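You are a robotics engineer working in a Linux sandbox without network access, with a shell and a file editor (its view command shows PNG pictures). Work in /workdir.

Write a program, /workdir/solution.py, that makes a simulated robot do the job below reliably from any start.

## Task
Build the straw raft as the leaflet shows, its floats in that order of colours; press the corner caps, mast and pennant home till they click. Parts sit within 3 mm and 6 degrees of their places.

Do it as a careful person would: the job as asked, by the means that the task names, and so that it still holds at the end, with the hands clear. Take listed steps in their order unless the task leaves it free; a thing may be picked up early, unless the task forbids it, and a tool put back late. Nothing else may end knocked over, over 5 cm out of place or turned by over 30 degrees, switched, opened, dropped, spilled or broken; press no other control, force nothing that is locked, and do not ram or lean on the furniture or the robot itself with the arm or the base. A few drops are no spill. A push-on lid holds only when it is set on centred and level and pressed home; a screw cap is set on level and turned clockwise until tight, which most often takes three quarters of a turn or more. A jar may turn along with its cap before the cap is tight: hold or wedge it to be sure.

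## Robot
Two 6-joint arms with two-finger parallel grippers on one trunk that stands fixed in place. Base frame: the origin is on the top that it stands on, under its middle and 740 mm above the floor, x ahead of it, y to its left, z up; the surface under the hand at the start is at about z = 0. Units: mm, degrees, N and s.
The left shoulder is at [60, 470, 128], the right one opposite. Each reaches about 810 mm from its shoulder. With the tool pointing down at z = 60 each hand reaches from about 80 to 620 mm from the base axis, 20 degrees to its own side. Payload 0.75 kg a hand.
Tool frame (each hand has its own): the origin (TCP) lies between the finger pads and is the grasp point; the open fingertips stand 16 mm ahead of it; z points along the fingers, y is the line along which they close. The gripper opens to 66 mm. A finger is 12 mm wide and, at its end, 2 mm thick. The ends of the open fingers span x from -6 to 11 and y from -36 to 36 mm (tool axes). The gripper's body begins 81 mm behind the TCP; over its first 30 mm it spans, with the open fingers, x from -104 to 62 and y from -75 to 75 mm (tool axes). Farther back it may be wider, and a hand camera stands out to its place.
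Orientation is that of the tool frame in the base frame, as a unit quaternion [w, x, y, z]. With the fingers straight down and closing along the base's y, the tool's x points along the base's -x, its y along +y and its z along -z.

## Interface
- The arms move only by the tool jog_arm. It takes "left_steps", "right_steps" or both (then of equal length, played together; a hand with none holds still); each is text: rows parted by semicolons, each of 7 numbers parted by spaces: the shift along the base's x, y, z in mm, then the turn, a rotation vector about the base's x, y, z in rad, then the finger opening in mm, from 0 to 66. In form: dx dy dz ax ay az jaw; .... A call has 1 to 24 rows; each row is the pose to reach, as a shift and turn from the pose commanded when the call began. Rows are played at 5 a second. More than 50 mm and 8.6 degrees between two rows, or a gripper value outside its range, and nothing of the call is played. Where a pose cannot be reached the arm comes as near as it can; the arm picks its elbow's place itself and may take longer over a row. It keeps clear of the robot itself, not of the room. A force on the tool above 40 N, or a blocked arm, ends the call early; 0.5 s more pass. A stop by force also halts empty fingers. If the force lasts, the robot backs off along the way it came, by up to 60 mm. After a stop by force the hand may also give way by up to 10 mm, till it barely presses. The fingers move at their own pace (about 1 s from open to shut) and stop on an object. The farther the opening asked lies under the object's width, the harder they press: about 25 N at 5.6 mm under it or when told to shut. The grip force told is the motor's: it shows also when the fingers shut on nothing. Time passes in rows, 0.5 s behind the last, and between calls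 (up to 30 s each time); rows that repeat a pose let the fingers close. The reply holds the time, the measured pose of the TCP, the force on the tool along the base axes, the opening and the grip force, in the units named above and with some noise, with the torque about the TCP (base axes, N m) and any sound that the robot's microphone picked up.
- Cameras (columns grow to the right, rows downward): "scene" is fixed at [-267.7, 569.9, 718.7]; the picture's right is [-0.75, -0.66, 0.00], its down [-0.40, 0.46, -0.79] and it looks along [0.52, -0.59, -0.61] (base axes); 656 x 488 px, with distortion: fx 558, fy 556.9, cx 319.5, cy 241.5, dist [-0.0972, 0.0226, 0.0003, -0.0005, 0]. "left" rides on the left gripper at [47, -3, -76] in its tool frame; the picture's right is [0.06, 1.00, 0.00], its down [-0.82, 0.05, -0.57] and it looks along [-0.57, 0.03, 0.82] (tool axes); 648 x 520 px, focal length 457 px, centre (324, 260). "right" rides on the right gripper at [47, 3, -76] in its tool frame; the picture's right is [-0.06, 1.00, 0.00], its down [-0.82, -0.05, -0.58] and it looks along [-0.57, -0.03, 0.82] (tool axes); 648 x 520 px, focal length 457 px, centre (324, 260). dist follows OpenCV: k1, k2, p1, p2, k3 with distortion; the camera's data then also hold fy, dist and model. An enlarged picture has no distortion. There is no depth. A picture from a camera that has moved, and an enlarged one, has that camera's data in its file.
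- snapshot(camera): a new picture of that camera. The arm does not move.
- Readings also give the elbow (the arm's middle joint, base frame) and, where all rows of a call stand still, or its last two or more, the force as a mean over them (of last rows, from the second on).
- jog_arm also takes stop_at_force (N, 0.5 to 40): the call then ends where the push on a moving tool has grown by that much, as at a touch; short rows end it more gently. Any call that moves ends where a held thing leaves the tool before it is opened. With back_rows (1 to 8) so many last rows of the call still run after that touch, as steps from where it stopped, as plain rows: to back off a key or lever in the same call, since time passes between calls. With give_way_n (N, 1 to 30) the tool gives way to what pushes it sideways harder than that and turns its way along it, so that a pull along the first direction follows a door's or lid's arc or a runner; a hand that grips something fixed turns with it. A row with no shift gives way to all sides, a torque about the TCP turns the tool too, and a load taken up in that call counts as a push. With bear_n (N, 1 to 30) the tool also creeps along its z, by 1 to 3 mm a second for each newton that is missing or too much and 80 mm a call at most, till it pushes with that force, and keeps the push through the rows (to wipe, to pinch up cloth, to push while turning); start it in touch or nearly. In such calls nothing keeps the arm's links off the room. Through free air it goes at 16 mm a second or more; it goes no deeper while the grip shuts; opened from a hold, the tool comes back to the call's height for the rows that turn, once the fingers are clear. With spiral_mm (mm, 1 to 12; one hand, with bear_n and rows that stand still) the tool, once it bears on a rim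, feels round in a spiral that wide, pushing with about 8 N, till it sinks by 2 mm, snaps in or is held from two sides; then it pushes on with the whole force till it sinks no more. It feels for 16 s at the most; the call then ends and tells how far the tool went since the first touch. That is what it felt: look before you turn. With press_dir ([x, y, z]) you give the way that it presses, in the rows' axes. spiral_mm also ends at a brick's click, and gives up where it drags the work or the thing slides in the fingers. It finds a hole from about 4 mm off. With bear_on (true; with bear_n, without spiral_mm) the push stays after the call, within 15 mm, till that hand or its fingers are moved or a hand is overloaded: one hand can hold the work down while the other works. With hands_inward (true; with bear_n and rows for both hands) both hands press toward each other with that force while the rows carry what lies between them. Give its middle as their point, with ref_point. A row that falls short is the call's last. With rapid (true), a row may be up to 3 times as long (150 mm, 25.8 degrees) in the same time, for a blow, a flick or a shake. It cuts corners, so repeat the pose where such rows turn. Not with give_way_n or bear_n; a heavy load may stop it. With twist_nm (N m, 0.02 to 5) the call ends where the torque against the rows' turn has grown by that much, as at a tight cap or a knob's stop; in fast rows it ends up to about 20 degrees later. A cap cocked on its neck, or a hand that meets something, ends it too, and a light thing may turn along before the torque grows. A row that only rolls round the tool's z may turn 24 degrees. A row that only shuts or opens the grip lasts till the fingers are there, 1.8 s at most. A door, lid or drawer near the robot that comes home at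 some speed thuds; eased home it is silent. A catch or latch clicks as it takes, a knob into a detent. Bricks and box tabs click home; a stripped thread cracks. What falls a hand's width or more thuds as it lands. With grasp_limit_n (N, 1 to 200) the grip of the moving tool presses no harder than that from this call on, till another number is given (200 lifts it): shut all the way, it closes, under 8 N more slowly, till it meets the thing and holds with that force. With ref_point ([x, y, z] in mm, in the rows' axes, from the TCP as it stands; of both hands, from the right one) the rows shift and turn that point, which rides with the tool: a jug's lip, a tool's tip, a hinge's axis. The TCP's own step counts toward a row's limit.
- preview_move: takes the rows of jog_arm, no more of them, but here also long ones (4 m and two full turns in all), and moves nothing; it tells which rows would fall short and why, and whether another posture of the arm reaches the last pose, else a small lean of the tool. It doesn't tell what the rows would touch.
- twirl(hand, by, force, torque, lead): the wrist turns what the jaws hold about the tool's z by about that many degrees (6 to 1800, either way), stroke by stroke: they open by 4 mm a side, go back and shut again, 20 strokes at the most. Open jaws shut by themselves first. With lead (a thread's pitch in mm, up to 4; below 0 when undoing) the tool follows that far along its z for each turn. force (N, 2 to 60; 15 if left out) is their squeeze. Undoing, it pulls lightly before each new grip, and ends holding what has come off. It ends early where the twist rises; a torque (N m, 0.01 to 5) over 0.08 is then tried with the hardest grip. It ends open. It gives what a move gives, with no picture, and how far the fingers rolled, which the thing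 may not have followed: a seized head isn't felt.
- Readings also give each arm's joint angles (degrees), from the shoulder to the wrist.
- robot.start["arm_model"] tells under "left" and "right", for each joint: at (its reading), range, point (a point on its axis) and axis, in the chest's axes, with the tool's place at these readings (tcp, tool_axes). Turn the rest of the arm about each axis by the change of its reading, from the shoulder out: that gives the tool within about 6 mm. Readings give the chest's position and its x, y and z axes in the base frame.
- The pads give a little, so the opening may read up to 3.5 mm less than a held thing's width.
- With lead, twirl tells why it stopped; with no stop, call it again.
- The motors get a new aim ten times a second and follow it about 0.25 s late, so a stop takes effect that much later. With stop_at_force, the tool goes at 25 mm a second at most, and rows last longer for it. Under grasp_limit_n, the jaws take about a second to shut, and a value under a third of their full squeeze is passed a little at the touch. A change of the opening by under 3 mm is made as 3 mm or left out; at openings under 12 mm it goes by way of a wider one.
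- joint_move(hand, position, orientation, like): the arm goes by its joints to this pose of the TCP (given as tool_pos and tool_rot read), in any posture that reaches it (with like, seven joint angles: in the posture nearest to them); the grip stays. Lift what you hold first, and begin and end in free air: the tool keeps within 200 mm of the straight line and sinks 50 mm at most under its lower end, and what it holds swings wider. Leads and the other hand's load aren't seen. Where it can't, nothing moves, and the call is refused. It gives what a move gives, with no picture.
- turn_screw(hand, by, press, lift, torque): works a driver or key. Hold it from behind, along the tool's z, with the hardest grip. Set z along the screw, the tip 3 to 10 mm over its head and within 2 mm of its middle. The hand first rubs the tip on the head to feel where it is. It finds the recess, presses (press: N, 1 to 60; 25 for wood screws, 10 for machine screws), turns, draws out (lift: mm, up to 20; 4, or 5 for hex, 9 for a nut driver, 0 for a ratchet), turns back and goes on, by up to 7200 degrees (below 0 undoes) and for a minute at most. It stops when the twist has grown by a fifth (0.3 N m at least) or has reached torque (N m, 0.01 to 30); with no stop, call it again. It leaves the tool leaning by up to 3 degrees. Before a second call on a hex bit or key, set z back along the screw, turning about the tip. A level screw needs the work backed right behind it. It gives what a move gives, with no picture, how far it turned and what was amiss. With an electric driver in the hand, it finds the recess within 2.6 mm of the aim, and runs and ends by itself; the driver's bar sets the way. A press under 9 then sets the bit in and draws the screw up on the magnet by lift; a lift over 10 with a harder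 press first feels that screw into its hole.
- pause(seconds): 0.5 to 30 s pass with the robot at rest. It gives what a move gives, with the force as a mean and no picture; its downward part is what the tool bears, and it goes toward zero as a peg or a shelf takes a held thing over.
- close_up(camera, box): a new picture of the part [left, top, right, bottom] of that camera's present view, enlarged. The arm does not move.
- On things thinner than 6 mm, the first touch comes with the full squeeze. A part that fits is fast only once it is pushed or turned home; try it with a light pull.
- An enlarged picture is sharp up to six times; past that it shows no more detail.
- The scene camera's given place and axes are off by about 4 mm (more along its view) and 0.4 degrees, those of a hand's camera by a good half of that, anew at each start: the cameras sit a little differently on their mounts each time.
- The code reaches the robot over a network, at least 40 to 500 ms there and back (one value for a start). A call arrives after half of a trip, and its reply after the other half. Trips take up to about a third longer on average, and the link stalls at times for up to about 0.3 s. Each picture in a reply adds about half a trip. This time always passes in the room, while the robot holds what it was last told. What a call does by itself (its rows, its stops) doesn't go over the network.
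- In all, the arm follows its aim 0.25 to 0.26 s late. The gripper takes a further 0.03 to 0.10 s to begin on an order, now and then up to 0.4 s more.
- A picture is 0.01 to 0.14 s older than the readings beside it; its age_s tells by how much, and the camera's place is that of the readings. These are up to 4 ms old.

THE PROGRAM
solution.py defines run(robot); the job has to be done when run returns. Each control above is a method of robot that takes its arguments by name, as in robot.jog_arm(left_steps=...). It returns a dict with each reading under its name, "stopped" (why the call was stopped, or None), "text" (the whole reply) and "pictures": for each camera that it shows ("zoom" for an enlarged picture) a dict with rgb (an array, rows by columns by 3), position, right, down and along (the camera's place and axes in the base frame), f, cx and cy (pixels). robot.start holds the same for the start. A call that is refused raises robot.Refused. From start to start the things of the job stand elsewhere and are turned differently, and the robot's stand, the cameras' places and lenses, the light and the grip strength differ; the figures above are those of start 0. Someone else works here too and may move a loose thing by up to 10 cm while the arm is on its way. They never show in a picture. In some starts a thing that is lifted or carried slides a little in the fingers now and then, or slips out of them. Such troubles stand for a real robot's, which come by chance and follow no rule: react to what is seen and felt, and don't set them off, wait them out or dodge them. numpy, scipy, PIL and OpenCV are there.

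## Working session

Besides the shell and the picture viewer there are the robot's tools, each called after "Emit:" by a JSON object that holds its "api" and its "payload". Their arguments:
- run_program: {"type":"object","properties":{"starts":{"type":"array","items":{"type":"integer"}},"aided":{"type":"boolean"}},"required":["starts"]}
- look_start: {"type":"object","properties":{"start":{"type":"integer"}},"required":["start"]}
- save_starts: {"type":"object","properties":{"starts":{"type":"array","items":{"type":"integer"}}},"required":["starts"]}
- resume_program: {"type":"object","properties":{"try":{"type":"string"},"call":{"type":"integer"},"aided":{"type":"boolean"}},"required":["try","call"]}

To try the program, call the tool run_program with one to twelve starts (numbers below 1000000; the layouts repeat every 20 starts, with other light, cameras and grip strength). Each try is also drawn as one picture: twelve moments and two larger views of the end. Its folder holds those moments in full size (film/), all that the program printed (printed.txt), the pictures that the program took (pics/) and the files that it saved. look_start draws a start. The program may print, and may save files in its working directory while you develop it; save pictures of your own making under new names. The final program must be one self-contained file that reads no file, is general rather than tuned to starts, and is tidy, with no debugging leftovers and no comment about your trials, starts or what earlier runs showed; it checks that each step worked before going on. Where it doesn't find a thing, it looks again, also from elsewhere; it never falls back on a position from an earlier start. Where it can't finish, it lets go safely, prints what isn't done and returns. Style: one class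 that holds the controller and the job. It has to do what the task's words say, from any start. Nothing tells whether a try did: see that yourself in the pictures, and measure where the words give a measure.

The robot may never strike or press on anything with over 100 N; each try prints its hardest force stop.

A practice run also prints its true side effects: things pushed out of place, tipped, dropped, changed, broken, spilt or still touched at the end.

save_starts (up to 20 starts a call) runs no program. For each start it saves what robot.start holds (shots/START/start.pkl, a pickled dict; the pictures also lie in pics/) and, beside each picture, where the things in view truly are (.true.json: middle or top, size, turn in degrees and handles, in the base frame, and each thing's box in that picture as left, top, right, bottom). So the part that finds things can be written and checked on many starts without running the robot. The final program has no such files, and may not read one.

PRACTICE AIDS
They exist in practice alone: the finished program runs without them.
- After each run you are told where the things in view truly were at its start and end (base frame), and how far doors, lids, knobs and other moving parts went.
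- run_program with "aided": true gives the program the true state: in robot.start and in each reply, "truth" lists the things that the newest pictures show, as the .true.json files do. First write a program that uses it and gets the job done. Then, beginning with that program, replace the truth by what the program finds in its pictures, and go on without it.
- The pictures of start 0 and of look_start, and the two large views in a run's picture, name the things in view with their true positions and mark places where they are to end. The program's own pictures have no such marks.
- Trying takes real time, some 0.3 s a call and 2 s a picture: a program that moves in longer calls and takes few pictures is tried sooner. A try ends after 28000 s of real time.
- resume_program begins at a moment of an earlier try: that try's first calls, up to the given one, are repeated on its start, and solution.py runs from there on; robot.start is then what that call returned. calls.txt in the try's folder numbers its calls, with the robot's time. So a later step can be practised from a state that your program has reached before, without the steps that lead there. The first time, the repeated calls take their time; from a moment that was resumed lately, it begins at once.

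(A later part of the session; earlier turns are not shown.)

Emit:
{"api": "run_program", "payload": {"starts": [139,100,101,102,103,104,106,108,109,110,111,125]}}

```text
start 139: the program ran to its end; ended at 1083 s after 891 calls; force stops 0; side effects: none; picture: runs/030_start139/film.png
truly, at the start (base frame, mm): red float middle [245.0, 300.0, 23.0], turned -90.0 degrees; yellow float middle [331.0, 300.0, 23.0], turned -90.0 degrees; blue float middle [202.0, 300.0, 23.0], turned -90.0 degrees; blue float middle [374.0, 300.0, 23.0], turned -90.0 degrees; yellow float middle [417.0, 300.0, 23.0], turned -90.0 degrees; red float middle [288.0, 300.0, 23.0], turned -90.0 degrees; green clamp bar middle [420.0, -334.0, 13.0], turned -97.0 degrees; green clamp bar middle [194.0, -97.0, 21.0], turned -91.0 degrees; brown deck middle [136.0, -257.0, 16.0], turned -101.0 degrees; orange life ring middle [391.0, -358.0, 6.0], turned 3.0 degrees; striped sail middle [385.0, -280.0, 54.0], turned 0.0 degrees; black corner cap middle [159.0, 279.0, 9.0], turned -4.0 degrees; black corner cap middle [149.0, -19.0, 9.0], turned -30.0 degrees; black corner cap middle [314.0, -218.0, 18.0], turned 163.0 degrees; black corner cap middle [207.0, -59.0, 18.0], turned 8.0 degrees; purple mast middle [290.0, -285.0, 84.0], turned -90.0 degrees
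truly, at the end (base frame, mm): red float middle [395.0, 52.0, 23.0], turned -89.0 degrees; yellow float middle [291.0, 51.0, 23.0], turned -90.0 degrees; blue float middle [343.0, 52.0, 23.0], turned 91.0 degrees; blue float middle [317.0, 52.0, 23.0], turned -89.0 degrees; yellow float middle [369.0, 51.0, 23.0], turned -89.0 degrees; red float middle [265.0, 51.0, 23.0], turned -90.0 degrees; green clamp bar middle [331.0, -40.0, 40.0], turned 91.0 degrees; green clamp bar middle [329.0, 142.0, 40.0], turned 91.0 degrees; brown deck middle [330.0, 50.0, 49.0], turned -89.0 degrees; orange life ring middle [329.0, 94.0, 49.0], turned 15.0 degrees; striped sail middle [330.0, 25.0, 125.0], turned 90.0 degrees; black corner cap middle [242.0, 141.0, 47.0], turned -50.0 degrees; black corner cap middle [416.0, 143.0, 47.0], turned 3.0 degrees; black corner cap middle [244.0, -41.0, 47.0], turned -167.0 degrees; black corner cap middle [418.0, -39.0, 47.0], turned -14.0 degrees; purple mast middle [330.0, 25.0, 119.0], turned -91.0 degrees
The parts measure up to 1.4 mm and 0.9 degrees from their places.
The raft is built.

start 100: the program ran to its end; ended at 1104 s after 904 calls; force stops 0; side effects: none; picture: runs/030_start100/film.png
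truly, at the start (base frame, mm): red float middle [295.0, 250.0, 23.0], turned -90.0 degrees; yellow float middle [381.0, 250.0, 23.0], turned -90.0 degrees; blue float middle [252.0, 250.0, 23.0], turned -90.0 degrees; blue float middle [424.0, 250.0, 23.0], turned -90.0 degrees; yellow float middle [467.0, 250.0, 23.0], turned -90.0 degrees; red float middle [338.0, 250.0, 23.0], turned -90.0 degrees; green clamp bar middle [182.0, -287.0, 10.0], turned -166.0 degrees; green clamp bar middle [421.0, -190.0, 27.0], turned -97.0 degrees; brown deck middle [385.0, -268.0, 28.0], turned 0.0 degrees; orange life ring middle [125.0, -70.0, 6.0], turned -23.0 degrees; striped sail middle [435.0, -330.0, 54.0], turned 0.0 degrees; black corner cap middle [186.0, 242.0, 9.0], turned 176.0 degrees; black corner cap middle [204.0, 123.0, 8.0], turned -88.0 degrees; black corner cap middle [242.0, -308.0, 18.0], turned -47.0 degrees; black corner cap middle [156.0, 180.0, 9.0], turned 8.0 degrees; purple mast middle [340.0, -335.0, 84.0], turned -90.0 degrees
truly, at the end (base frame, mm): red float middle [316.0, 0.0, 23.0], turned -90.0 degrees; yellow float middle [342.0, -1.0, 23.0], turned -90.0 degrees; blue float middle [394.0, 0.0, 23.0], turned -90.0 degrees; blue float middle [368.0, 0.0, 23.0], turned -90.0 degrees; yellow float middle [420.0, 0.0, 23.0], turned -90.0 degrees; red float middle [446.0, 0.0, 23.0], turned -90.0 degrees; green clamp bar middle [382.0, -92.0, 40.0], turned 90.0 degrees; green clamp bar middle [382.0, 90.0, 40.0], turned -90.0 degrees; brown deck middle [382.0, -2.0, 49.0], turned -90.0 degrees; orange life ring middle [382.0, 42.0, 49.0], turned 65.0 degrees; striped sail middle [382.0, -27.0, 125.0], turned 89.0 degrees; black corner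 cap middle [294.0, 90.0, 47.0], turned -178.0 degrees; black corner cap middle [468.0, -91.0, 47.0], turned -32.0 degrees; black corner cap middle [294.0, -92.0, 47.0], turned -16.0 degrees; black corner cap middle [468.0, 91.0, 47.0], turned 41.0 degrees; purple mast middle [382.0, -27.0, 119.0], turned -37.0 degrees
The parts measure up to 1.1 mm and 0.6 degrees from their places.
The raft is built.

start 101: the program ran to its end; ended at 1457 s after 1013 calls; force stops 0; side effects: none; picture: runs/030_start101/film.png
truly, at the start (base frame, mm): red float middle [195.0, 250.0, 23.0], turned -90.0 degrees; yellow float middle [281.0, 250.0, 23.0], turned -90.0 degrees; blue float middle [152.0, 250.0, 23.0], turned -90.0 degrees; blue float middle [324.0, 250.0, 23.0], turned -90.0 degrees; yellow float middle [367.0, 250.0, 23.0], turned -90.0 degrees; red float middle [238.0, 250.0, 23.0], turned -90.0 degrees; green clamp bar middle [125.0, -172.0, 19.0], turned -92.0 degrees; green clamp bar middle [285.0, -205.0, 27.0], turned -90.0 degrees; brown deck middle [300.0, -429.0, 11.0], turned 19.0 degrees; orange life ring middle [77.0, 133.0, 6.0], turned 166.0 degrees; striped sail middle [335.0, -330.0, 54.0], turned 0.0 degrees; black corner cap middle [97.0, -225.0, 9.0], turned 32.0 degrees; black corner cap middle [63.0, -284.0, 9.0], turned 131.0 degrees; black corner cap middle [66.0, -134.0, 9.0], turned 127.0 degrees; black corner cap middle [156.0, -317.0, 18.0], turned -167.0 degrees; purple mast middle [240.0, -335.0, 84.0], turned -90.0 degrees
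truly, at the end (base frame, mm): red float middle [344.0, 2.0, 23.0], turned -90.0 degrees; yellow float middle [318.0, 3.0, 23.0], turned -90.0 degrees; blue float middle [292.0, 3.0, 23.0], turned -90.0 degrees; blue float middle [266.0, 3.0, 23.0], turned -90.0 degrees; yellow float middle [240.0, 3.0, 23.0], turned -90.0 degrees; red float middle [214.0, 3.0, 23.0], turned -90.0 degrees; green clamp bar middle [279.0, 93.0, 40.0], turned -90.0 degrees; green clamp bar middle [278.0, -89.0, 40.0], turned -90.0 degrees; brown deck middle [278.0, 1.0, 49.0], turned -90.0 degrees; orange life ring middle [277.0, 45.0, 49.0], turned 177.0 degrees; striped sail middle [277.0, -23.0, 125.0], turned 92.0 degrees; black corner cap middle [192.0, 93.0, 47.0], turned 15.0 degrees; black corner cap middle [366.0, -89.0, 47.0], turned 77.0 degrees; black corner cap middle [366.0, 93.0, 47.0], turned 44.0 degrees; black corner cap middle [192.0, -89.0, 47.0], turned -121.0 degrees; purple mast middle [278.0, -24.0, 119.0], turned 137.0 degrees
Trying again: the bar caught 10 mm above its seat.
The parts measure up to 1.9 mm and 5.9 degrees from their places.
The parts measure up to 1.8 mm and 2.5 degrees from their places.
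The raft is built.

start 102: the program ran to its end; ended at 1590 s after 1039 calls; force stops 0; side effects: none; picture: runs/030_start102/film.png
truly, at the start (base frame, mm): red float middle [295.0, 350.0, 23.0], turned -90.0 degrees; yellow float middle [381.0, 350.0, 23.0], turned -90.0 degrees; blue float middle [252.0, 350.0, 23.0], turned -90.0 degrees; blue float middle [424.0, 350.0, 23.0], turned -90.0 degrees; yellow float middle [467.0, 350.0, 23.0], turned -90.0 degrees; red float middle [338.0, 350.0, 23.0], turned -90.0 degrees; green clamp bar middle [385.0, -55.0, 27.0], turned -90.0 degrees; green clamp bar middle [385.0, -105.0, 27.0], turned -90.0 degrees; brown deck middle [385.0, -168.0, 28.0], turned 0.0 degrees; orange life ring middle [372.0, -328.0, 6.0], turned 179.0 degrees; striped sail middle [435.0, -230.0, 54.0], turned 0.0 degrees; black corner cap middle [194.0, 352.0, 9.0], turned -159.0 degrees; black corner cap middle [195.0, 44.0, 8.0], turned 83.0 degrees; black corner cap middle [190.0, -148.0, 9.0], turned -33.0 degrees; black corner cap middle [242.0, -231.0, 18.0], turned 65.0 degrees; purple mast middle [340.0, -235.0, 84.0], turned -90.0 degrees
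truly, at the end (base frame, mm): red float middle [314.0, 102.0, 23.0], turned -90.0 degrees; yellow float middle [340.0, 102.0, 23.0], turned -90.0 degrees; blue float middle [392.0, 102.0, 23.0], turned 90.0 degrees; blue float middle [366.0, 102.0, 23.0], turned -90.0 degrees; yellow float middle [418.0, 102.0, 23.0], turned -90.0 degrees; red float middle [444.0, 102.0, 23.0], turned -90.0 degrees; green clamp bar middle [378.0, 192.0, 40.0], turned 90.0 degrees; green clamp bar middle [379.0, 10.0, 40.0], turned -90.0 degrees; brown deck middle [378.0, 100.0, 49.0], turned -90.0 degrees; orange life ring middle [378.0, 144.0, 49.0], turned 124.0 degrees; striped sail middle [379.0, 76.0, 125.0], turned 89.0 degrees; black corner cap middle [466.0, 11.0, 47.0], turned 69.0 degrees; black corner cap middle [292.0, 192.0, 47.0], turned -4.0 degrees; black corner cap middle [466.0, 193.0, 47.0], turned -9.0 degrees; black corner cap middle [292.0, 10.0, 47.0], turned 78.0 degrees; purple mast middle [378.0, 75.0, 119.0], turned -39.0 degrees
Trying again: the cap is no longer where it was.
Trying again: the right arm was stopped: out of reach.
The parts measure up to 1.5 mm and 1.3 degrees from their places.
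The raft is built.

start 103: the program ran to its end; ended at 1017 s after 865 calls; force stops 0; side effects: none; picture: runs/030_start103/film.png
truly, at the start (base frame, mm): red float middle [295.0, 250.0, 23.0], turned -90.0 degrees; yellow float middle [381.0, 250.0, 23.0], turned -90.0 degrees; blue float middle [252.0, 250.0, 23.0], turned -90.0 degrees; blue float middle [424.0, 250.0, 23.0], turned -90.0 degrees; yellow float middle [467.0, 250.0, 23.0], turned -90.0 degrees; red float middle [338.0, 250.0, 23.0], turned -90.0 degrees; green clamp bar middle [197.0, -240.0, 10.0], turned -4.0 degrees; green clamp bar middle [311.0, -412.0, 10.0], turned -98.0 degrees; brown deck middle [385.0, -268.0, 28.0], turned 0.0 degrees; orange life ring middle [550.0, -319.0, 6.0], turned -25.0 degrees; striped sail middle [435.0, -330.0, 54.0], turned 0.0 degrees; black corner cap middle [184.0, -32.0, 9.0], turned 111.0 degrees; black corner cap middle [248.0, -110.0, 18.0], turned 54.0 degrees; black corner cap middle [158.0, -108.0, 9.0], turned 6.0 degrees; black corner cap middle [256.0, -314.0, 18.0], turned 177.0 degrees; purple mast middle [340.0, -335.0, 84.0], turned -90.0 degrees
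truly, at the end (base frame, mm): red float middle [315.0, 0.0, 23.0], turned -90.0 degrees; yellow float middle [341.0, 0.0, 23.0], turned -90.0 degrees; blue float middle [393.0, 0.0, 23.0], turned -90.0 degrees; blue float middle [366.0, 0.0, 23.0], turned -90.0 degrees; yellow float middle [419.0, 0.0, 23.0], turned -90.0 degrees; red float middle [445.0, 0.0, 23.0], turned -90.0 degrees; green clamp bar middle [380.0, -92.0, 40.0], turned -90.0 degrees; green clamp bar middle [379.0, 90.0, 40.0], turned -90.0 degrees; brown deck middle [379.0, -2.0, 49.0], turned -90.0 degrees; orange life ring middle [379.0, 42.0, 49.0], turned -51.0 degrees; striped sail middle [379.0, -27.0, 125.0], turned 92.0 degrees; black corner cap middle [293.0, 91.0, 47.0], turned 123.0 degrees; black corner cap middle [467.0, -92.0, 47.0], turned 27.0 degrees; black corner cap middle [467.0, 90.0, 47.0], turned 29.0 degrees; black corner cap middle [293.0, -91.0, 47.0], turned -157.0 degrees; purple mast middle [379.0, -27.0, 119.0], turned 4.0 degrees
The parts measure up to 1.3 mm and 1.9 degrees from their places.
The raft is built.

start 104: the program ran to its end; ended at 1030 s after 987 calls; force stops 0; side effects: none; picture: runs/030_start104/film.png
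truly, at the start (base frame, mm): red float middle [295.0, 250.0, 23.0], turned -90.0 degrees; yellow float middle [381.0, 250.0, 23.0], turned -90.0 degrees; blue float middle [252.0, 250.0, 23.0], turned -90.0 degrees; blue float middle [424.0, 250.0, 23.0], turned -90.0 degrees; yellow float middle [467.0, 250.0, 23.0], turned -90.0 degrees; red float middle [338.0, 250.0, 23.0], turned -90.0 degrees; green clamp bar middle [385.0, -155.0, 27.0], turned -90.0 degrees; green clamp bar middle [364.0, -418.0, 10.0], turned -73.0 degrees; brown deck middle [385.0, -268.0, 28.0], turned 0.0 degrees; orange life ring middle [39.0, -154.0, 6.0], turned 60.0 degrees; striped sail middle [435.0, -330.0, 54.0], turned 0.0 degrees; black corner cap middle [157.0, -161.0, 9.0], turned -39.0 degrees; black corner cap middle [190.0, 12.0, 9.0], turned 87.0 degrees; black corner cap middle [425.0, -216.0, 18.0], turned 27.0 degrees; black corner cap middle [155.0, 166.0, 9.0], turned -10.0 degrees; purple mast middle [340.0, -335.0, 84.0], turned -90.0 degrees
truly, at the end (base frame, mm): red float middle [314.0, 1.0, 23.0], turned -90.0 degrees; yellow float middle [341.0, 0.0, 23.0], turned -90.0 degrees; blue float middle [366.0, 1.0, 23.0], turned -90.0 degrees; blue float middle [392.0, 1.0, 23.0], turned -90.0 degrees; yellow float middle [419.0, 1.0, 23.0], turned -90.0 degrees; red float middle [444.0, 0.0, 23.0], turned -90.0 degrees; green clamp bar middle [379.0, -92.0, 40.0], turned -90.0 degrees; green clamp bar middle [379.0, 90.0, 40.0], turned -90.0 degrees; brown deck middle [379.0, -1.0, 49.0], turned -90.0 degrees; orange life ring middle [378.0, 44.0, 49.0], turned 58.0 degrees; striped sail middle [378.0, -26.0, 125.0], turned 88.0 degrees; black corner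 cap middle [292.0, -91.0, 47.0], turned -42.0 degrees; black corner cap middle [292.0, 91.0, 47.0], turned 103.0 degrees; black corner cap middle [466.0, -91.0, 47.0], turned 46.0 degrees; black corner cap middle [466.0, 91.0, 47.0], turned 16.0 degrees; purple mast middle [379.0, -26.0, 119.0], turned -33.0 degrees
Trying again: the bar caught 17 mm above its seat.
Trying again: the left arm was stopped: out of reach.
The parts measure up to 1.4 mm and 2.1 degrees from their places.
The raft is built.

start 106: the program ran to its end; ended at 943 s after 916 calls; force stops 0; side effects: none; picture: runs/030_start106/film.png
truly, at the start (base frame, mm): red float middle [195.0, 250.0, 23.0], turned -90.0 degrees; yellow float middle [281.0, 250.0, 23.0], turned -90.0 degrees; blue float middle [152.0, 250.0, 23.0], turned -90.0 degrees; blue float middle [324.0, 250.0, 23.0], turned -90.0 degrees; yellow float middle [367.0, 250.0, 23.0], turned -90.0 degrees; red float middle [238.0, 250.0, 23.0], turned -90.0 degrees; green clamp bar middle [285.0, -155.0, 27.0], turned -90.0 degrees; green clamp bar middle [285.0, -205.0, 27.0], turned -90.0 degrees; brown deck middle [285.0, -268.0, 28.0], turned 0.0 degrees; orange life ring middle [440.0, -275.0, 6.0], turned 70.0 degrees; striped sail middle [335.0, -330.0, 54.0], turned 0.0 degrees; black corner cap middle [49.0, -187.0, 9.0], turned 134.0 degrees; black corner cap middle [110.0, 136.0, 8.0], turned 92.0 degrees; black corner cap middle [155.0, -117.0, 18.0], turned 30.0 degrees; black corner cap middle [412.0, 92.0, 9.0], turned -84.0 degrees; purple mast middle [240.0, -335.0, 84.0], turned -90.0 degrees
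truly, at the end (base frame, mm): red float middle [343.0, 0.0, 23.0], turned -90.0 degrees; yellow float middle [317.0, 0.0, 23.0], turned -90.0 degrees; blue float middle [291.0, -2.0, 23.0], turned -90.0 degrees; blue float middle [265.0, 0.0, 23.0], turned -90.0 degrees; yellow float middle [239.0, 0.0, 23.0], turned -90.0 degrees; red float middle [213.0, -1.0, 23.0], turned -90.0 degrees; green clamp bar middle [278.0, 90.0, 40.0], turned 90.0 degrees; green clamp bar middle [277.0, -92.0, 40.0], turned -90.0 degrees; brown deck middle [277.0, -2.0, 49.0], turned -90.0 degrees; orange life ring middle [277.0, 43.0, 49.0], turned 59.0 degrees; striped sail middle [277.0, -27.0, 125.0], turned 91.0 degrees; black corner cap middle [365.0, -92.0, 47.0], turned 110.0 degrees; black corner cap middle [366.0, 90.0, 47.0], turned -47.0 degrees; black corner cap middle [191.0, -91.0, 47.0], turned 63.0 degrees; black corner cap middle [192.0, 91.0, 47.0], turned 17.0 degrees; purple mast middle [277.0, -27.0, 119.0], turned 127.0 degrees
The parts measure up to 1.3 mm and 1.4 degrees from their places.
The raft is built.

start 108: the program ran to its end; ended at 958 s after 909 calls; force stops 0; side effects: none; picture: runs/030_start108/film.png
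truly, at the start (base frame, mm): red float middle [295.0, 250.0, 23.0], turned -90.0 degrees; yellow float middle [381.0, 250.0, 23.0], turned -90.0 degrees; blue float middle [252.0, 250.0, 23.0], turned -90.0 degrees; blue float middle [424.0, 250.0, 23.0], turned -90.0 degrees; yellow float middle [467.0, 250.0, 23.0], turned -90.0 degrees; red float middle [338.0, 250.0, 23.0], turned -90.0 degrees; green clamp bar middle [385.0, -155.0, 27.0], turned -90.0 degrees; green clamp bar middle [522.0, -268.0, 20.0], turned 96.0 degrees; brown deck middle [386.0, -417.0, 11.0], turned -8.0 degrees; orange life ring middle [151.0, -46.0, 6.0], turned 63.0 degrees; striped sail middle [435.0, -330.0, 54.0], turned 0.0 degrees; black corner cap middle [512.0, 147.0, 9.0], turned 54.0 degrees; black corner cap middle [200.0, 193.0, 9.0], turned -24.0 degrees; black corner cap middle [211.0, -306.0, 9.0], turned -147.0 degrees; black corner cap middle [518.0, -2.0, 9.0], turned -2.0 degrees; purple mast middle [340.0, -335.0, 84.0], turned -90.0 degrees
truly, at the end (base frame, mm): red float middle [315.0, 2.0, 23.0], turned -90.0 degrees; yellow float middle [341.0, 1.0, 23.0], turned -90.0 degrees; blue float middle [393.0, 1.0, 23.0], turned -90.0 degrees; blue float middle [367.0, 2.0, 23.0], turned -90.0 degrees; yellow float middle [419.0, 1.0, 23.0], turned -90.0 degrees; red float middle [445.0, 2.0, 23.0], turned -90.0 degrees; green clamp bar middle [380.0, 92.0, 40.0], turned -90.0 degrees; green clamp bar middle [379.0, -90.0, 40.0], turned 90.0 degrees; brown deck middle [379.0, 0.0, 49.0], turned -90.0 degrees; orange life ring middle [380.0, 44.0, 49.0], turned 108.0 degrees; striped sail middle [379.0, -25.0, 125.0], turned 87.0 degrees; black corner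 cap middle [294.0, 93.0, 47.0], turned 161.0 degrees; black corner cap middle [468.0, 92.0, 47.0], turned -16.0 degrees; black corner cap middle [293.0, -89.0, 47.0], turned -98.0 degrees; black corner cap middle [467.0, -90.0, 47.0], turned 27.0 degrees; purple mast middle [379.0, -25.0, 119.0], turned -88.0 degrees
Trying again: the cap caught 11 mm above its seat.
The parts measure up to 0.9 mm and 2.5 degrees from their places.
The raft is built.

start 109: the program ran to its end; ended at 1068 s after 927 calls; force stops 0; side effects: none; picture: runs/030_start109/film.png
truly, at the start (base frame, mm): red float middle [295.0, 250.0, 23.0], turned -90.0 degrees; yellow float middle [381.0, 250.0, 23.0], turned -90.0 degrees; blue float middle [252.0, 250.0, 23.0], turned -90.0 degrees; blue float middle [424.0, 250.0, 23.0], turned -90.0 degrees; yellow float middle [467.0, 250.0, 23.0], turned -90.0 degrees; red float middle [338.0, 250.0, 23.0], turned -90.0 degrees; green clamp bar middle [284.0, -152.0, 24.0], turned -98.0 degrees; green clamp bar middle [311.0, -428.0, 10.0], turned -125.0 degrees; brown deck middle [385.0, -268.0, 28.0], turned 0.0 degrees; orange life ring middle [237.0, -48.0, 15.0], turned 88.0 degrees; striped sail middle [435.0, -330.0, 54.0], turned 0.0 degrees; black corner cap middle [148.0, -147.0, 9.0], turned -58.0 degrees; black corner cap middle [210.0, 42.0, 9.0], turned 164.0 degrees; black corner cap middle [510.0, -19.0, 8.0], turned 97.0 degrees; purple mast middle [340.0, -335.0, 84.0], turned -90.0 degrees; pink pennant middle [250.0, -255.0, 21.0], turned -90.0 degrees
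truly, at the end (base frame, mm): red float middle [315.0, 1.0, 23.0], turned -90.0 degrees; yellow float middle [341.0, 1.0, 23.0], turned -90.0 degrees; blue float middle [393.0, 2.0, 23.0], turned -90.0 degrees; blue float middle [367.0, 1.0, 23.0], turned -90.0 degrees; yellow float middle [419.0, 1.0, 23.0], turned -90.0 degrees; red float middle [445.0, 2.0, 23.0], turned -90.0 degrees; green clamp bar middle [380.0, -91.0, 40.0], turned -90.0 degrees; green clamp bar middle [379.0, 91.0, 40.0], turned -90.0 degrees; brown deck middle [380.0, 1.0, 49.0], turned -89.0 degrees; orange life ring middle [379.0, 45.0, 49.0], turned 96.0 degrees; striped sail middle [380.0, -24.0, 125.0], turned 89.0 degrees; black corner cap middle [467.0, 92.0, 47.0], turned 77.0 degrees; black corner cap middle [293.0, -90.0, 47.0], turned -68.0 degrees; black corner cap middle [293.0, 92.0, 47.0], turned 148.0 degrees; black corner cap middle [467.0, -90.0, 47.0], turned -117.0 degrees; purple mast middle [380.0, -24.0, 119.0], turned 9.0 degrees
Trying again: the cap is no longer where it was.
Trying again: the sail sits 0.6 mm and 5 degrees off.
The parts measure up to 1.5 mm and 0.9 degrees from their places.
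The raft is built.

start 110: the program ran to its end; ended at 1332 s after 917 calls; force stops 0; side effects: none; picture: runs/030_start110/film.png
truly, at the start (base frame, mm): red float middle [295.0, 250.0, 23.0], turned -90.0 degrees; yellow float middle [381.0, 250.0, 23.0], turned -90.0 degrees; blue float middle [252.0, 250.0, 23.0], turned -90.0 degrees; blue float middle [424.0, 250.0, 23.0], turned -90.0 degrees; yellow float middle [467.0, 250.0, 23.0], turned -90.0 degrees; red float middle [338.0, 250.0, 23.0], turned -90.0 degrees; green clamp bar middle [385.0, -155.0, 27.0], turned -90.0 degrees; green clamp bar middle [385.0, -205.0, 27.0], turned -90.0 degrees; brown deck middle [199.0, -316.0, 18.0], turned -1.0 degrees; orange life ring middle [121.0, -72.0, 6.0], turned -139.0 degrees; striped sail middle [435.0, -330.0, 54.0], turned 0.0 degrees; black corner cap middle [202.0, 56.0, 9.0], turned -109.0 degrees; black corner cap middle [188.0, 201.0, 9.0], turned -123.0 degrees; black corner cap middle [505.0, 39.0, 9.0], turned -101.0 degrees; purple mast middle [340.0, -335.0, 84.0], turned -90.0 degrees; pink pennant middle [250.0, -255.0, 21.0], turned -90.0 degrees
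truly, at the end (base frame, mm): red float middle [315.0, 3.0, 23.0], turned -90.0 degrees; yellow float middle [341.0, 4.0, 23.0], turned -91.0 degrees; blue float middle [367.0, 3.0, 23.0], turned -91.0 degrees; blue float middle [393.0, 4.0, 23.0], turned -90.0 degrees; yellow float middle [419.0, 3.0, 23.0], turned -91.0 degrees; red float middle [444.0, 3.0, 23.0], turned -91.0 degrees; green clamp bar middle [380.0, 93.0, 40.0], turned -91.0 degrees; green clamp bar middle [378.0, -89.0, 40.0], turned -91.0 degrees; brown deck middle [378.0, 2.0, 49.0], turned -91.0 degrees; orange life ring middle [379.0, 46.0, 49.0], turned -30.0 degrees; striped sail middle [378.0, -24.0, 125.0], turned 87.0 degrees; black corner cap middle [292.0, -87.0, 47.0], turned 167.0 degrees; black corner cap middle [466.0, -89.0, 47.0], turned -134.0 degrees; black corner cap middle [294.0, 95.0, 47.0], turned -113.0 degrees; black corner cap middle [468.0, 93.0, 47.0], turned -157.0 degrees; purple mast middle [378.0, -23.0, 119.0], turned -71.0 degrees
The parts measure up to 1.1 mm and 2.9 degrees from their places.
The raft is built.

start 111: the program ran to its end; ended at 928 s after 928 calls; force stops 0; side effects: none; picture: runs/030_start111/film.png
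truly, at the start (base frame, mm): red float middle [295.0, 350.0, 23.0], turned -90.0 degrees; yellow float middle [381.0, 350.0, 23.0], turned -90.0 degrees; blue float middle [252.0, 350.0, 23.0], turned -90.0 degrees; blue float middle [424.0, 350.0, 23.0], turned -90.0 degrees; yellow float middle [467.0, 350.0, 23.0], turned -90.0 degrees; red float middle [338.0, 350.0, 23.0], turned -90.0 degrees; green clamp bar middle [385.0, -55.0, 27.0], turned -90.0 degrees; green clamp bar middle [396.0, -131.0, 27.0], turned 67.0 degrees; brown deck middle [276.0, -305.0, 11.0], turned -7.0 degrees; orange life ring middle [97.0, -187.0, 6.0], turned 163.0 degrees; striped sail middle [435.0, -230.0, 54.0], turned 0.0 degrees; black corner cap middle [518.0, 294.0, 9.0], turned -91.0 degrees; black corner cap middle [517.0, 193.0, 9.0], turned 179.0 degrees; black corner cap middle [212.0, -53.0, 9.0], turned 144.0 degrees; black corner cap middle [170.0, -125.0, 9.0], turned 129.0 degrees; purple mast middle [340.0, -235.0, 84.0], turned -90.0 degrees
truly, at the end (base frame, mm): red float middle [314.0, 99.0, 23.0], turned -89.0 degrees; yellow float middle [341.0, 100.0, 23.0], turned -90.0 degrees; blue float middle [393.0, 101.0, 23.0], turned -90.0 degrees; blue float middle [367.0, 100.0, 23.0], turned -90.0 degrees; yellow float middle [419.0, 100.0, 23.0], turned -90.0 degrees; red float middle [444.0, 100.0, 23.0], turned -90.0 degrees; green clamp bar middle [380.0, 190.0, 40.0], turned 90.0 degrees; green clamp bar middle [380.0, 8.0, 40.0], turned 90.0 degrees; brown deck middle [380.0, 99.0, 49.0], turned -90.0 degrees; orange life ring middle [380.0, 143.0, 49.0], turned -134.0 degrees; striped sail middle [380.0, 74.0, 125.0], turned 93.0 degrees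; black corner cap middle [467.0, 10.0, 47.0], turned -117.0 degrees; black corner cap middle [292.0, 190.0, 47.0], turned -40.0 degrees; black corner cap middle [466.0, 192.0, 47.0], turned 138.0 degrees; black corner cap middle [293.0, 8.0, 47.0], turned 115.0 degrees; purple mast middle [380.0, 74.0, 119.0], turned -38.0 degrees
The parts measure up to 1.7 mm and 3.6 degrees from their places.
The raft is built.

start 125: the program ran to its end; ended at 985 s after 981 calls; force stops 0; side effects: none; picture: runs/030_start125/film.png
truly, at the start (base frame, mm): red float middle [195.0, 250.0, 23.0], turned -90.0 degrees; yellow float middle [281.0, 250.0, 23.0], turned -90.0 degrees; blue float middle [152.0, 250.0, 23.0], turned -90.0 degrees; blue float middle [324.0, 250.0, 23.0], turned -90.0 degrees; yellow float middle [367.0, 250.0, 23.0], turned -90.0 degrees; red float middle [238.0, 250.0, 23.0], turned -90.0 degrees; green clamp bar middle [411.0, -65.0, 10.0], turned 1.0 degrees; green clamp bar middle [285.0, -205.0, 27.0], turned -90.0 degrees; brown deck middle [315.0, -400.0, 11.0], turned 173.0 degrees; orange life ring middle [65.0, -165.0, 6.0], turned 172.0 degrees; striped sail middle [335.0, -330.0, 54.0], turned 0.0 degrees; black corner cap middle [110.0, -60.0, 9.0], turned -33.0 degrees; black corner cap middle [104.0, 208.0, 9.0], turned -105.0 degrees; black corner cap middle [78.0, -56.0, 9.0], turned -175.0 degrees; black corner cap middle [428.0, -267.0, 9.0], turned 21.0 degrees; purple mast middle [240.0, -335.0, 84.0], turned -90.0 degrees
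truly, at the end (base frame, mm): red float middle [346.0, 2.0, 23.0], turned -89.0 degrees; yellow float middle [321.0, 1.0, 23.0], turned -89.0 degrees; blue float middle [294.0, 2.0, 23.0], turned -89.0 degrees; blue float middle [268.0, 0.0, 23.0], turned -89.0 degrees; yellow float middle [243.0, 1.0, 23.0], turned -89.0 degrees; red float middle [217.0, 1.0, 23.0], turned -89.0 degrees; green clamp bar middle [280.0, 91.0, 40.0], turned 91.0 degrees; green clamp bar middle [282.0, -91.0, 40.0], turned -89.0 degrees; brown deck middle [280.0, -1.0, 49.0], turned -89.0 degrees; orange life ring middle [280.0, 45.0, 49.0], turned 145.0 degrees; striped sail middle [281.0, -26.0, 125.0], turned 92.0 degrees; black corner cap middle [370.0, -89.0, 47.0], turned 29.0 degrees; black corner cap middle [193.0, 90.0, 47.0], turned -107.0 degrees; black corner cap middle [196.0, -92.0, 47.0], turned -97.0 degrees; black corner cap middle [367.0, 93.0, 47.0], turned -156.0 degrees; purple mast middle [281.0, -26.0, 119.0], turned 125.0 degrees
The parts measure up to 1.3 mm and 1.6 degrees from their places.
The raft is built.
```

```bash
cd /workdir && ls runs/030_start139/film | tr '\n' ' '; python3 - <<'E'
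import cv2,numpy as np,glob
ims=[]
for d in sorted(glob.glob('runs/030_*')):
    fs=sorted(f for f in glob.glob(d+'/pics/*.png') if 'zoom' not in f)
    fs.sort(key=lambda f:int(f.split('/')[-1].split('_')[0]))
    im=cv2.imread(fs[-1])[::-1,::-1].copy(); im=im[20:440,110:530].copy(); cv2.putText(im,d[-3:],(5,25),0,.9,(255,255,255),2); ims.append(cv2.resize(im,(330,330),interpolation=cv2.INTER_AREA))
cv2.imwrite('dev/o.png',np.vstack([np.hstack(ims[i:i+4]) for i in (0,4,8)]))
E
```

```text
00_0s.png 01_45s.png 02_95s.png 03_131s.png 04_183s.png 05_254s.png 06_390s.png 07_535s.png 08_665s.png 09_780s.png 10_960s.png 11_1083s.png 
```

View /workdir/dev/o.png

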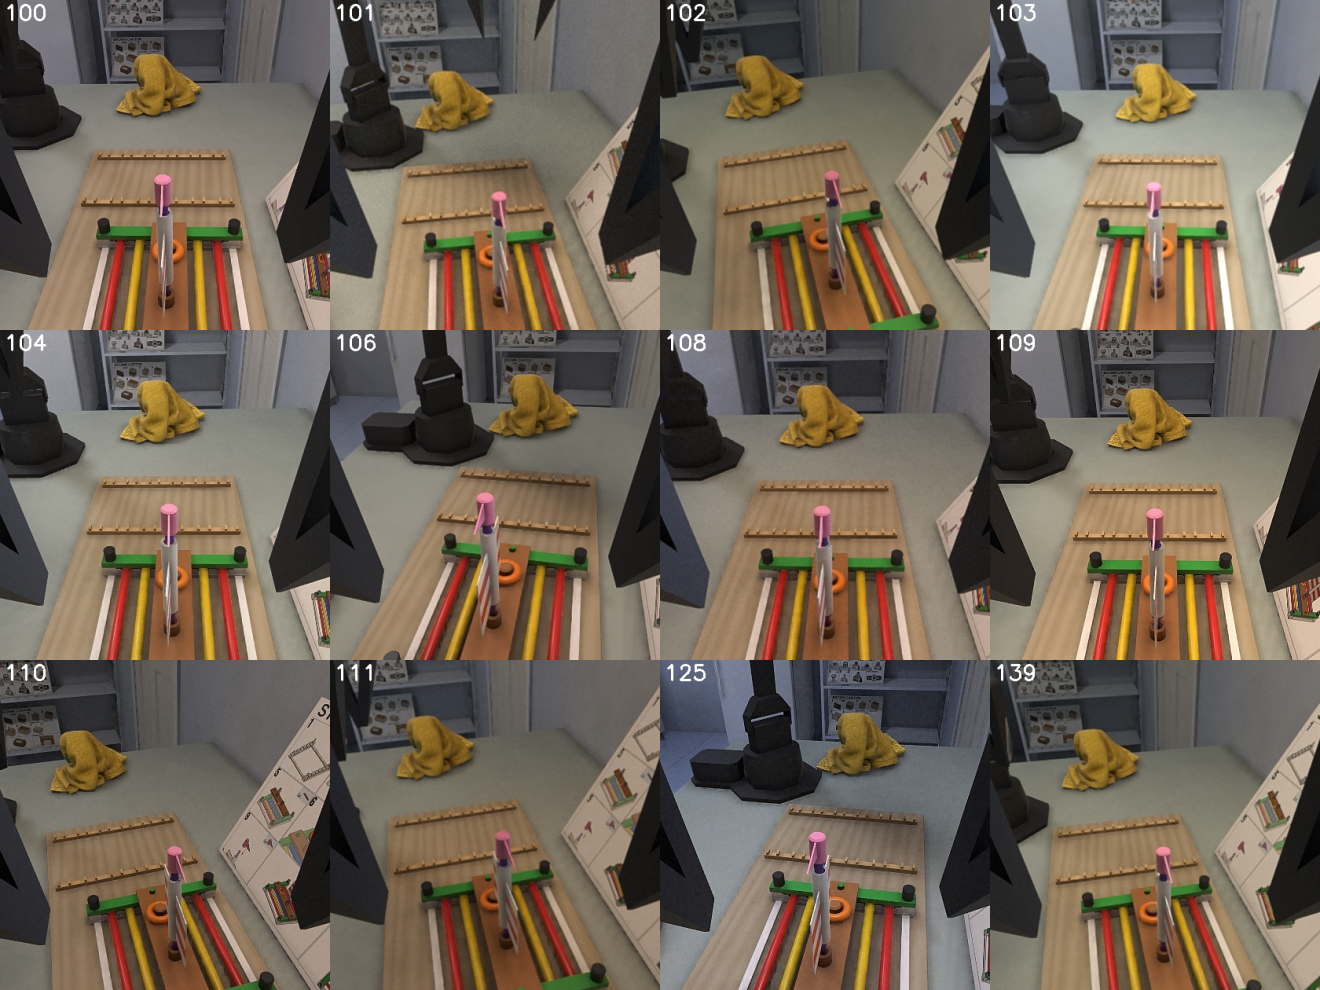

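View /workdir/runs/030_start110/film.png

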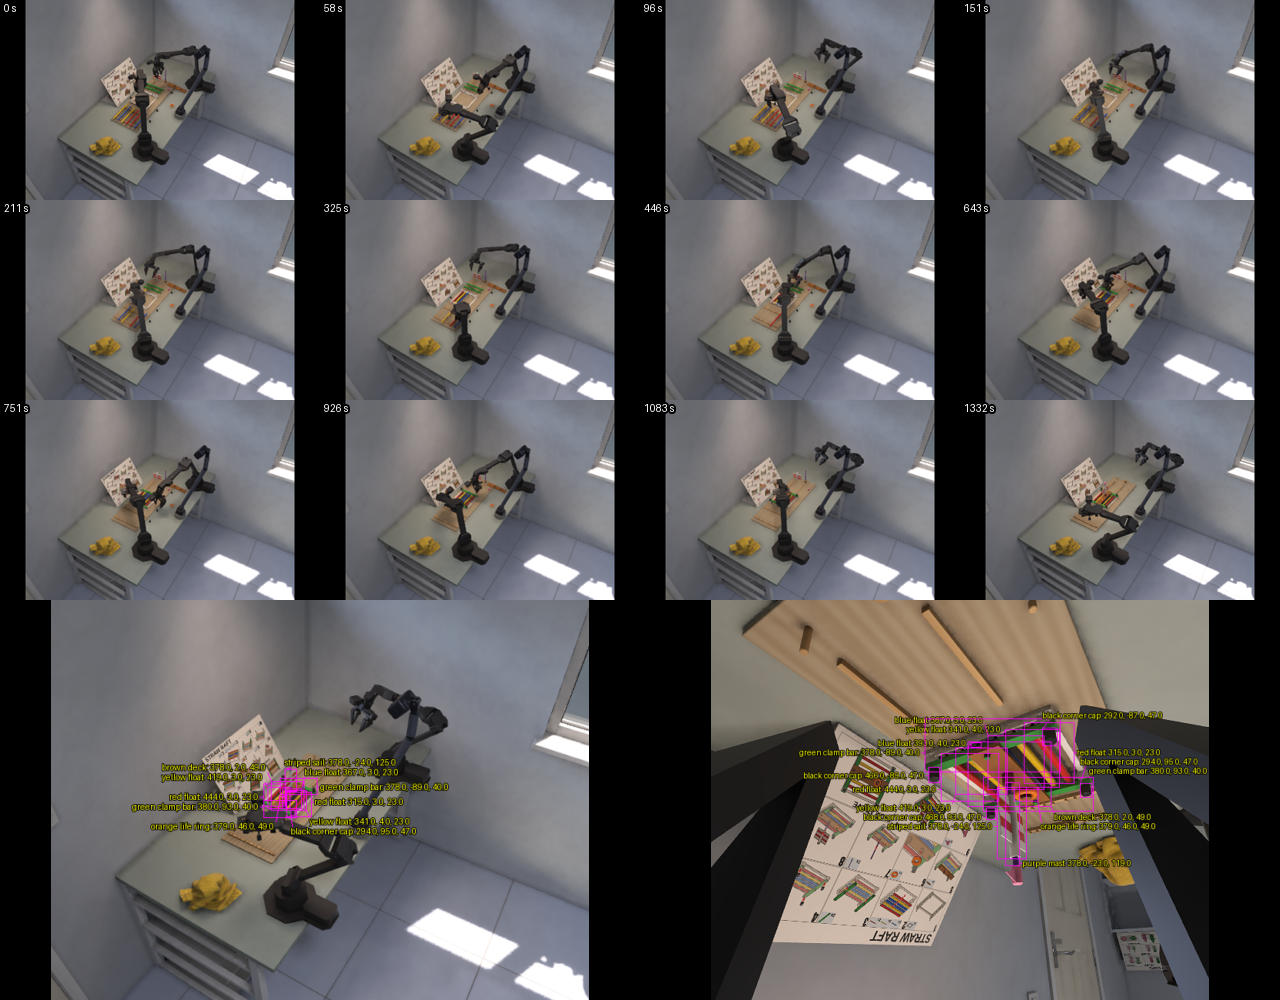

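```bash
cd /workdir; ls shots | tr '\n' ' '; cat src/0_head.py
```

```text
0 1 10 11 12 13 14 15 16 17 18 19 2 3 4 5 6 7 8 9 """Builds the straw raft with two arms.

The hand cameras find each part by its colour and measure it by fitting the edges of its shape. One Kalman filter
holds the places of all things together with the errors of both arms. One hand carries a part while the other
hand's camera watches it against its seat; the part is then eased in by the readings, and checked afterwards.
Units: mm, degrees, N.
"""
from itertools import product
from types import SimpleNamespace as Record

import cv2
import numpy as np
from scipy.linalg import block_diag
from scipy.optimize import linear_sum_assignment
from scipy.spatial import ConvexHull
from scipy.spatial.distance import cdist
from scipy.spatial.transform import Rotation

UP = np.array([0.0, 0.0, 1.0])
```

```bash
cd /workdir && cmp solution.py dev/final_b.py
echo ok
```

```text
ok
```

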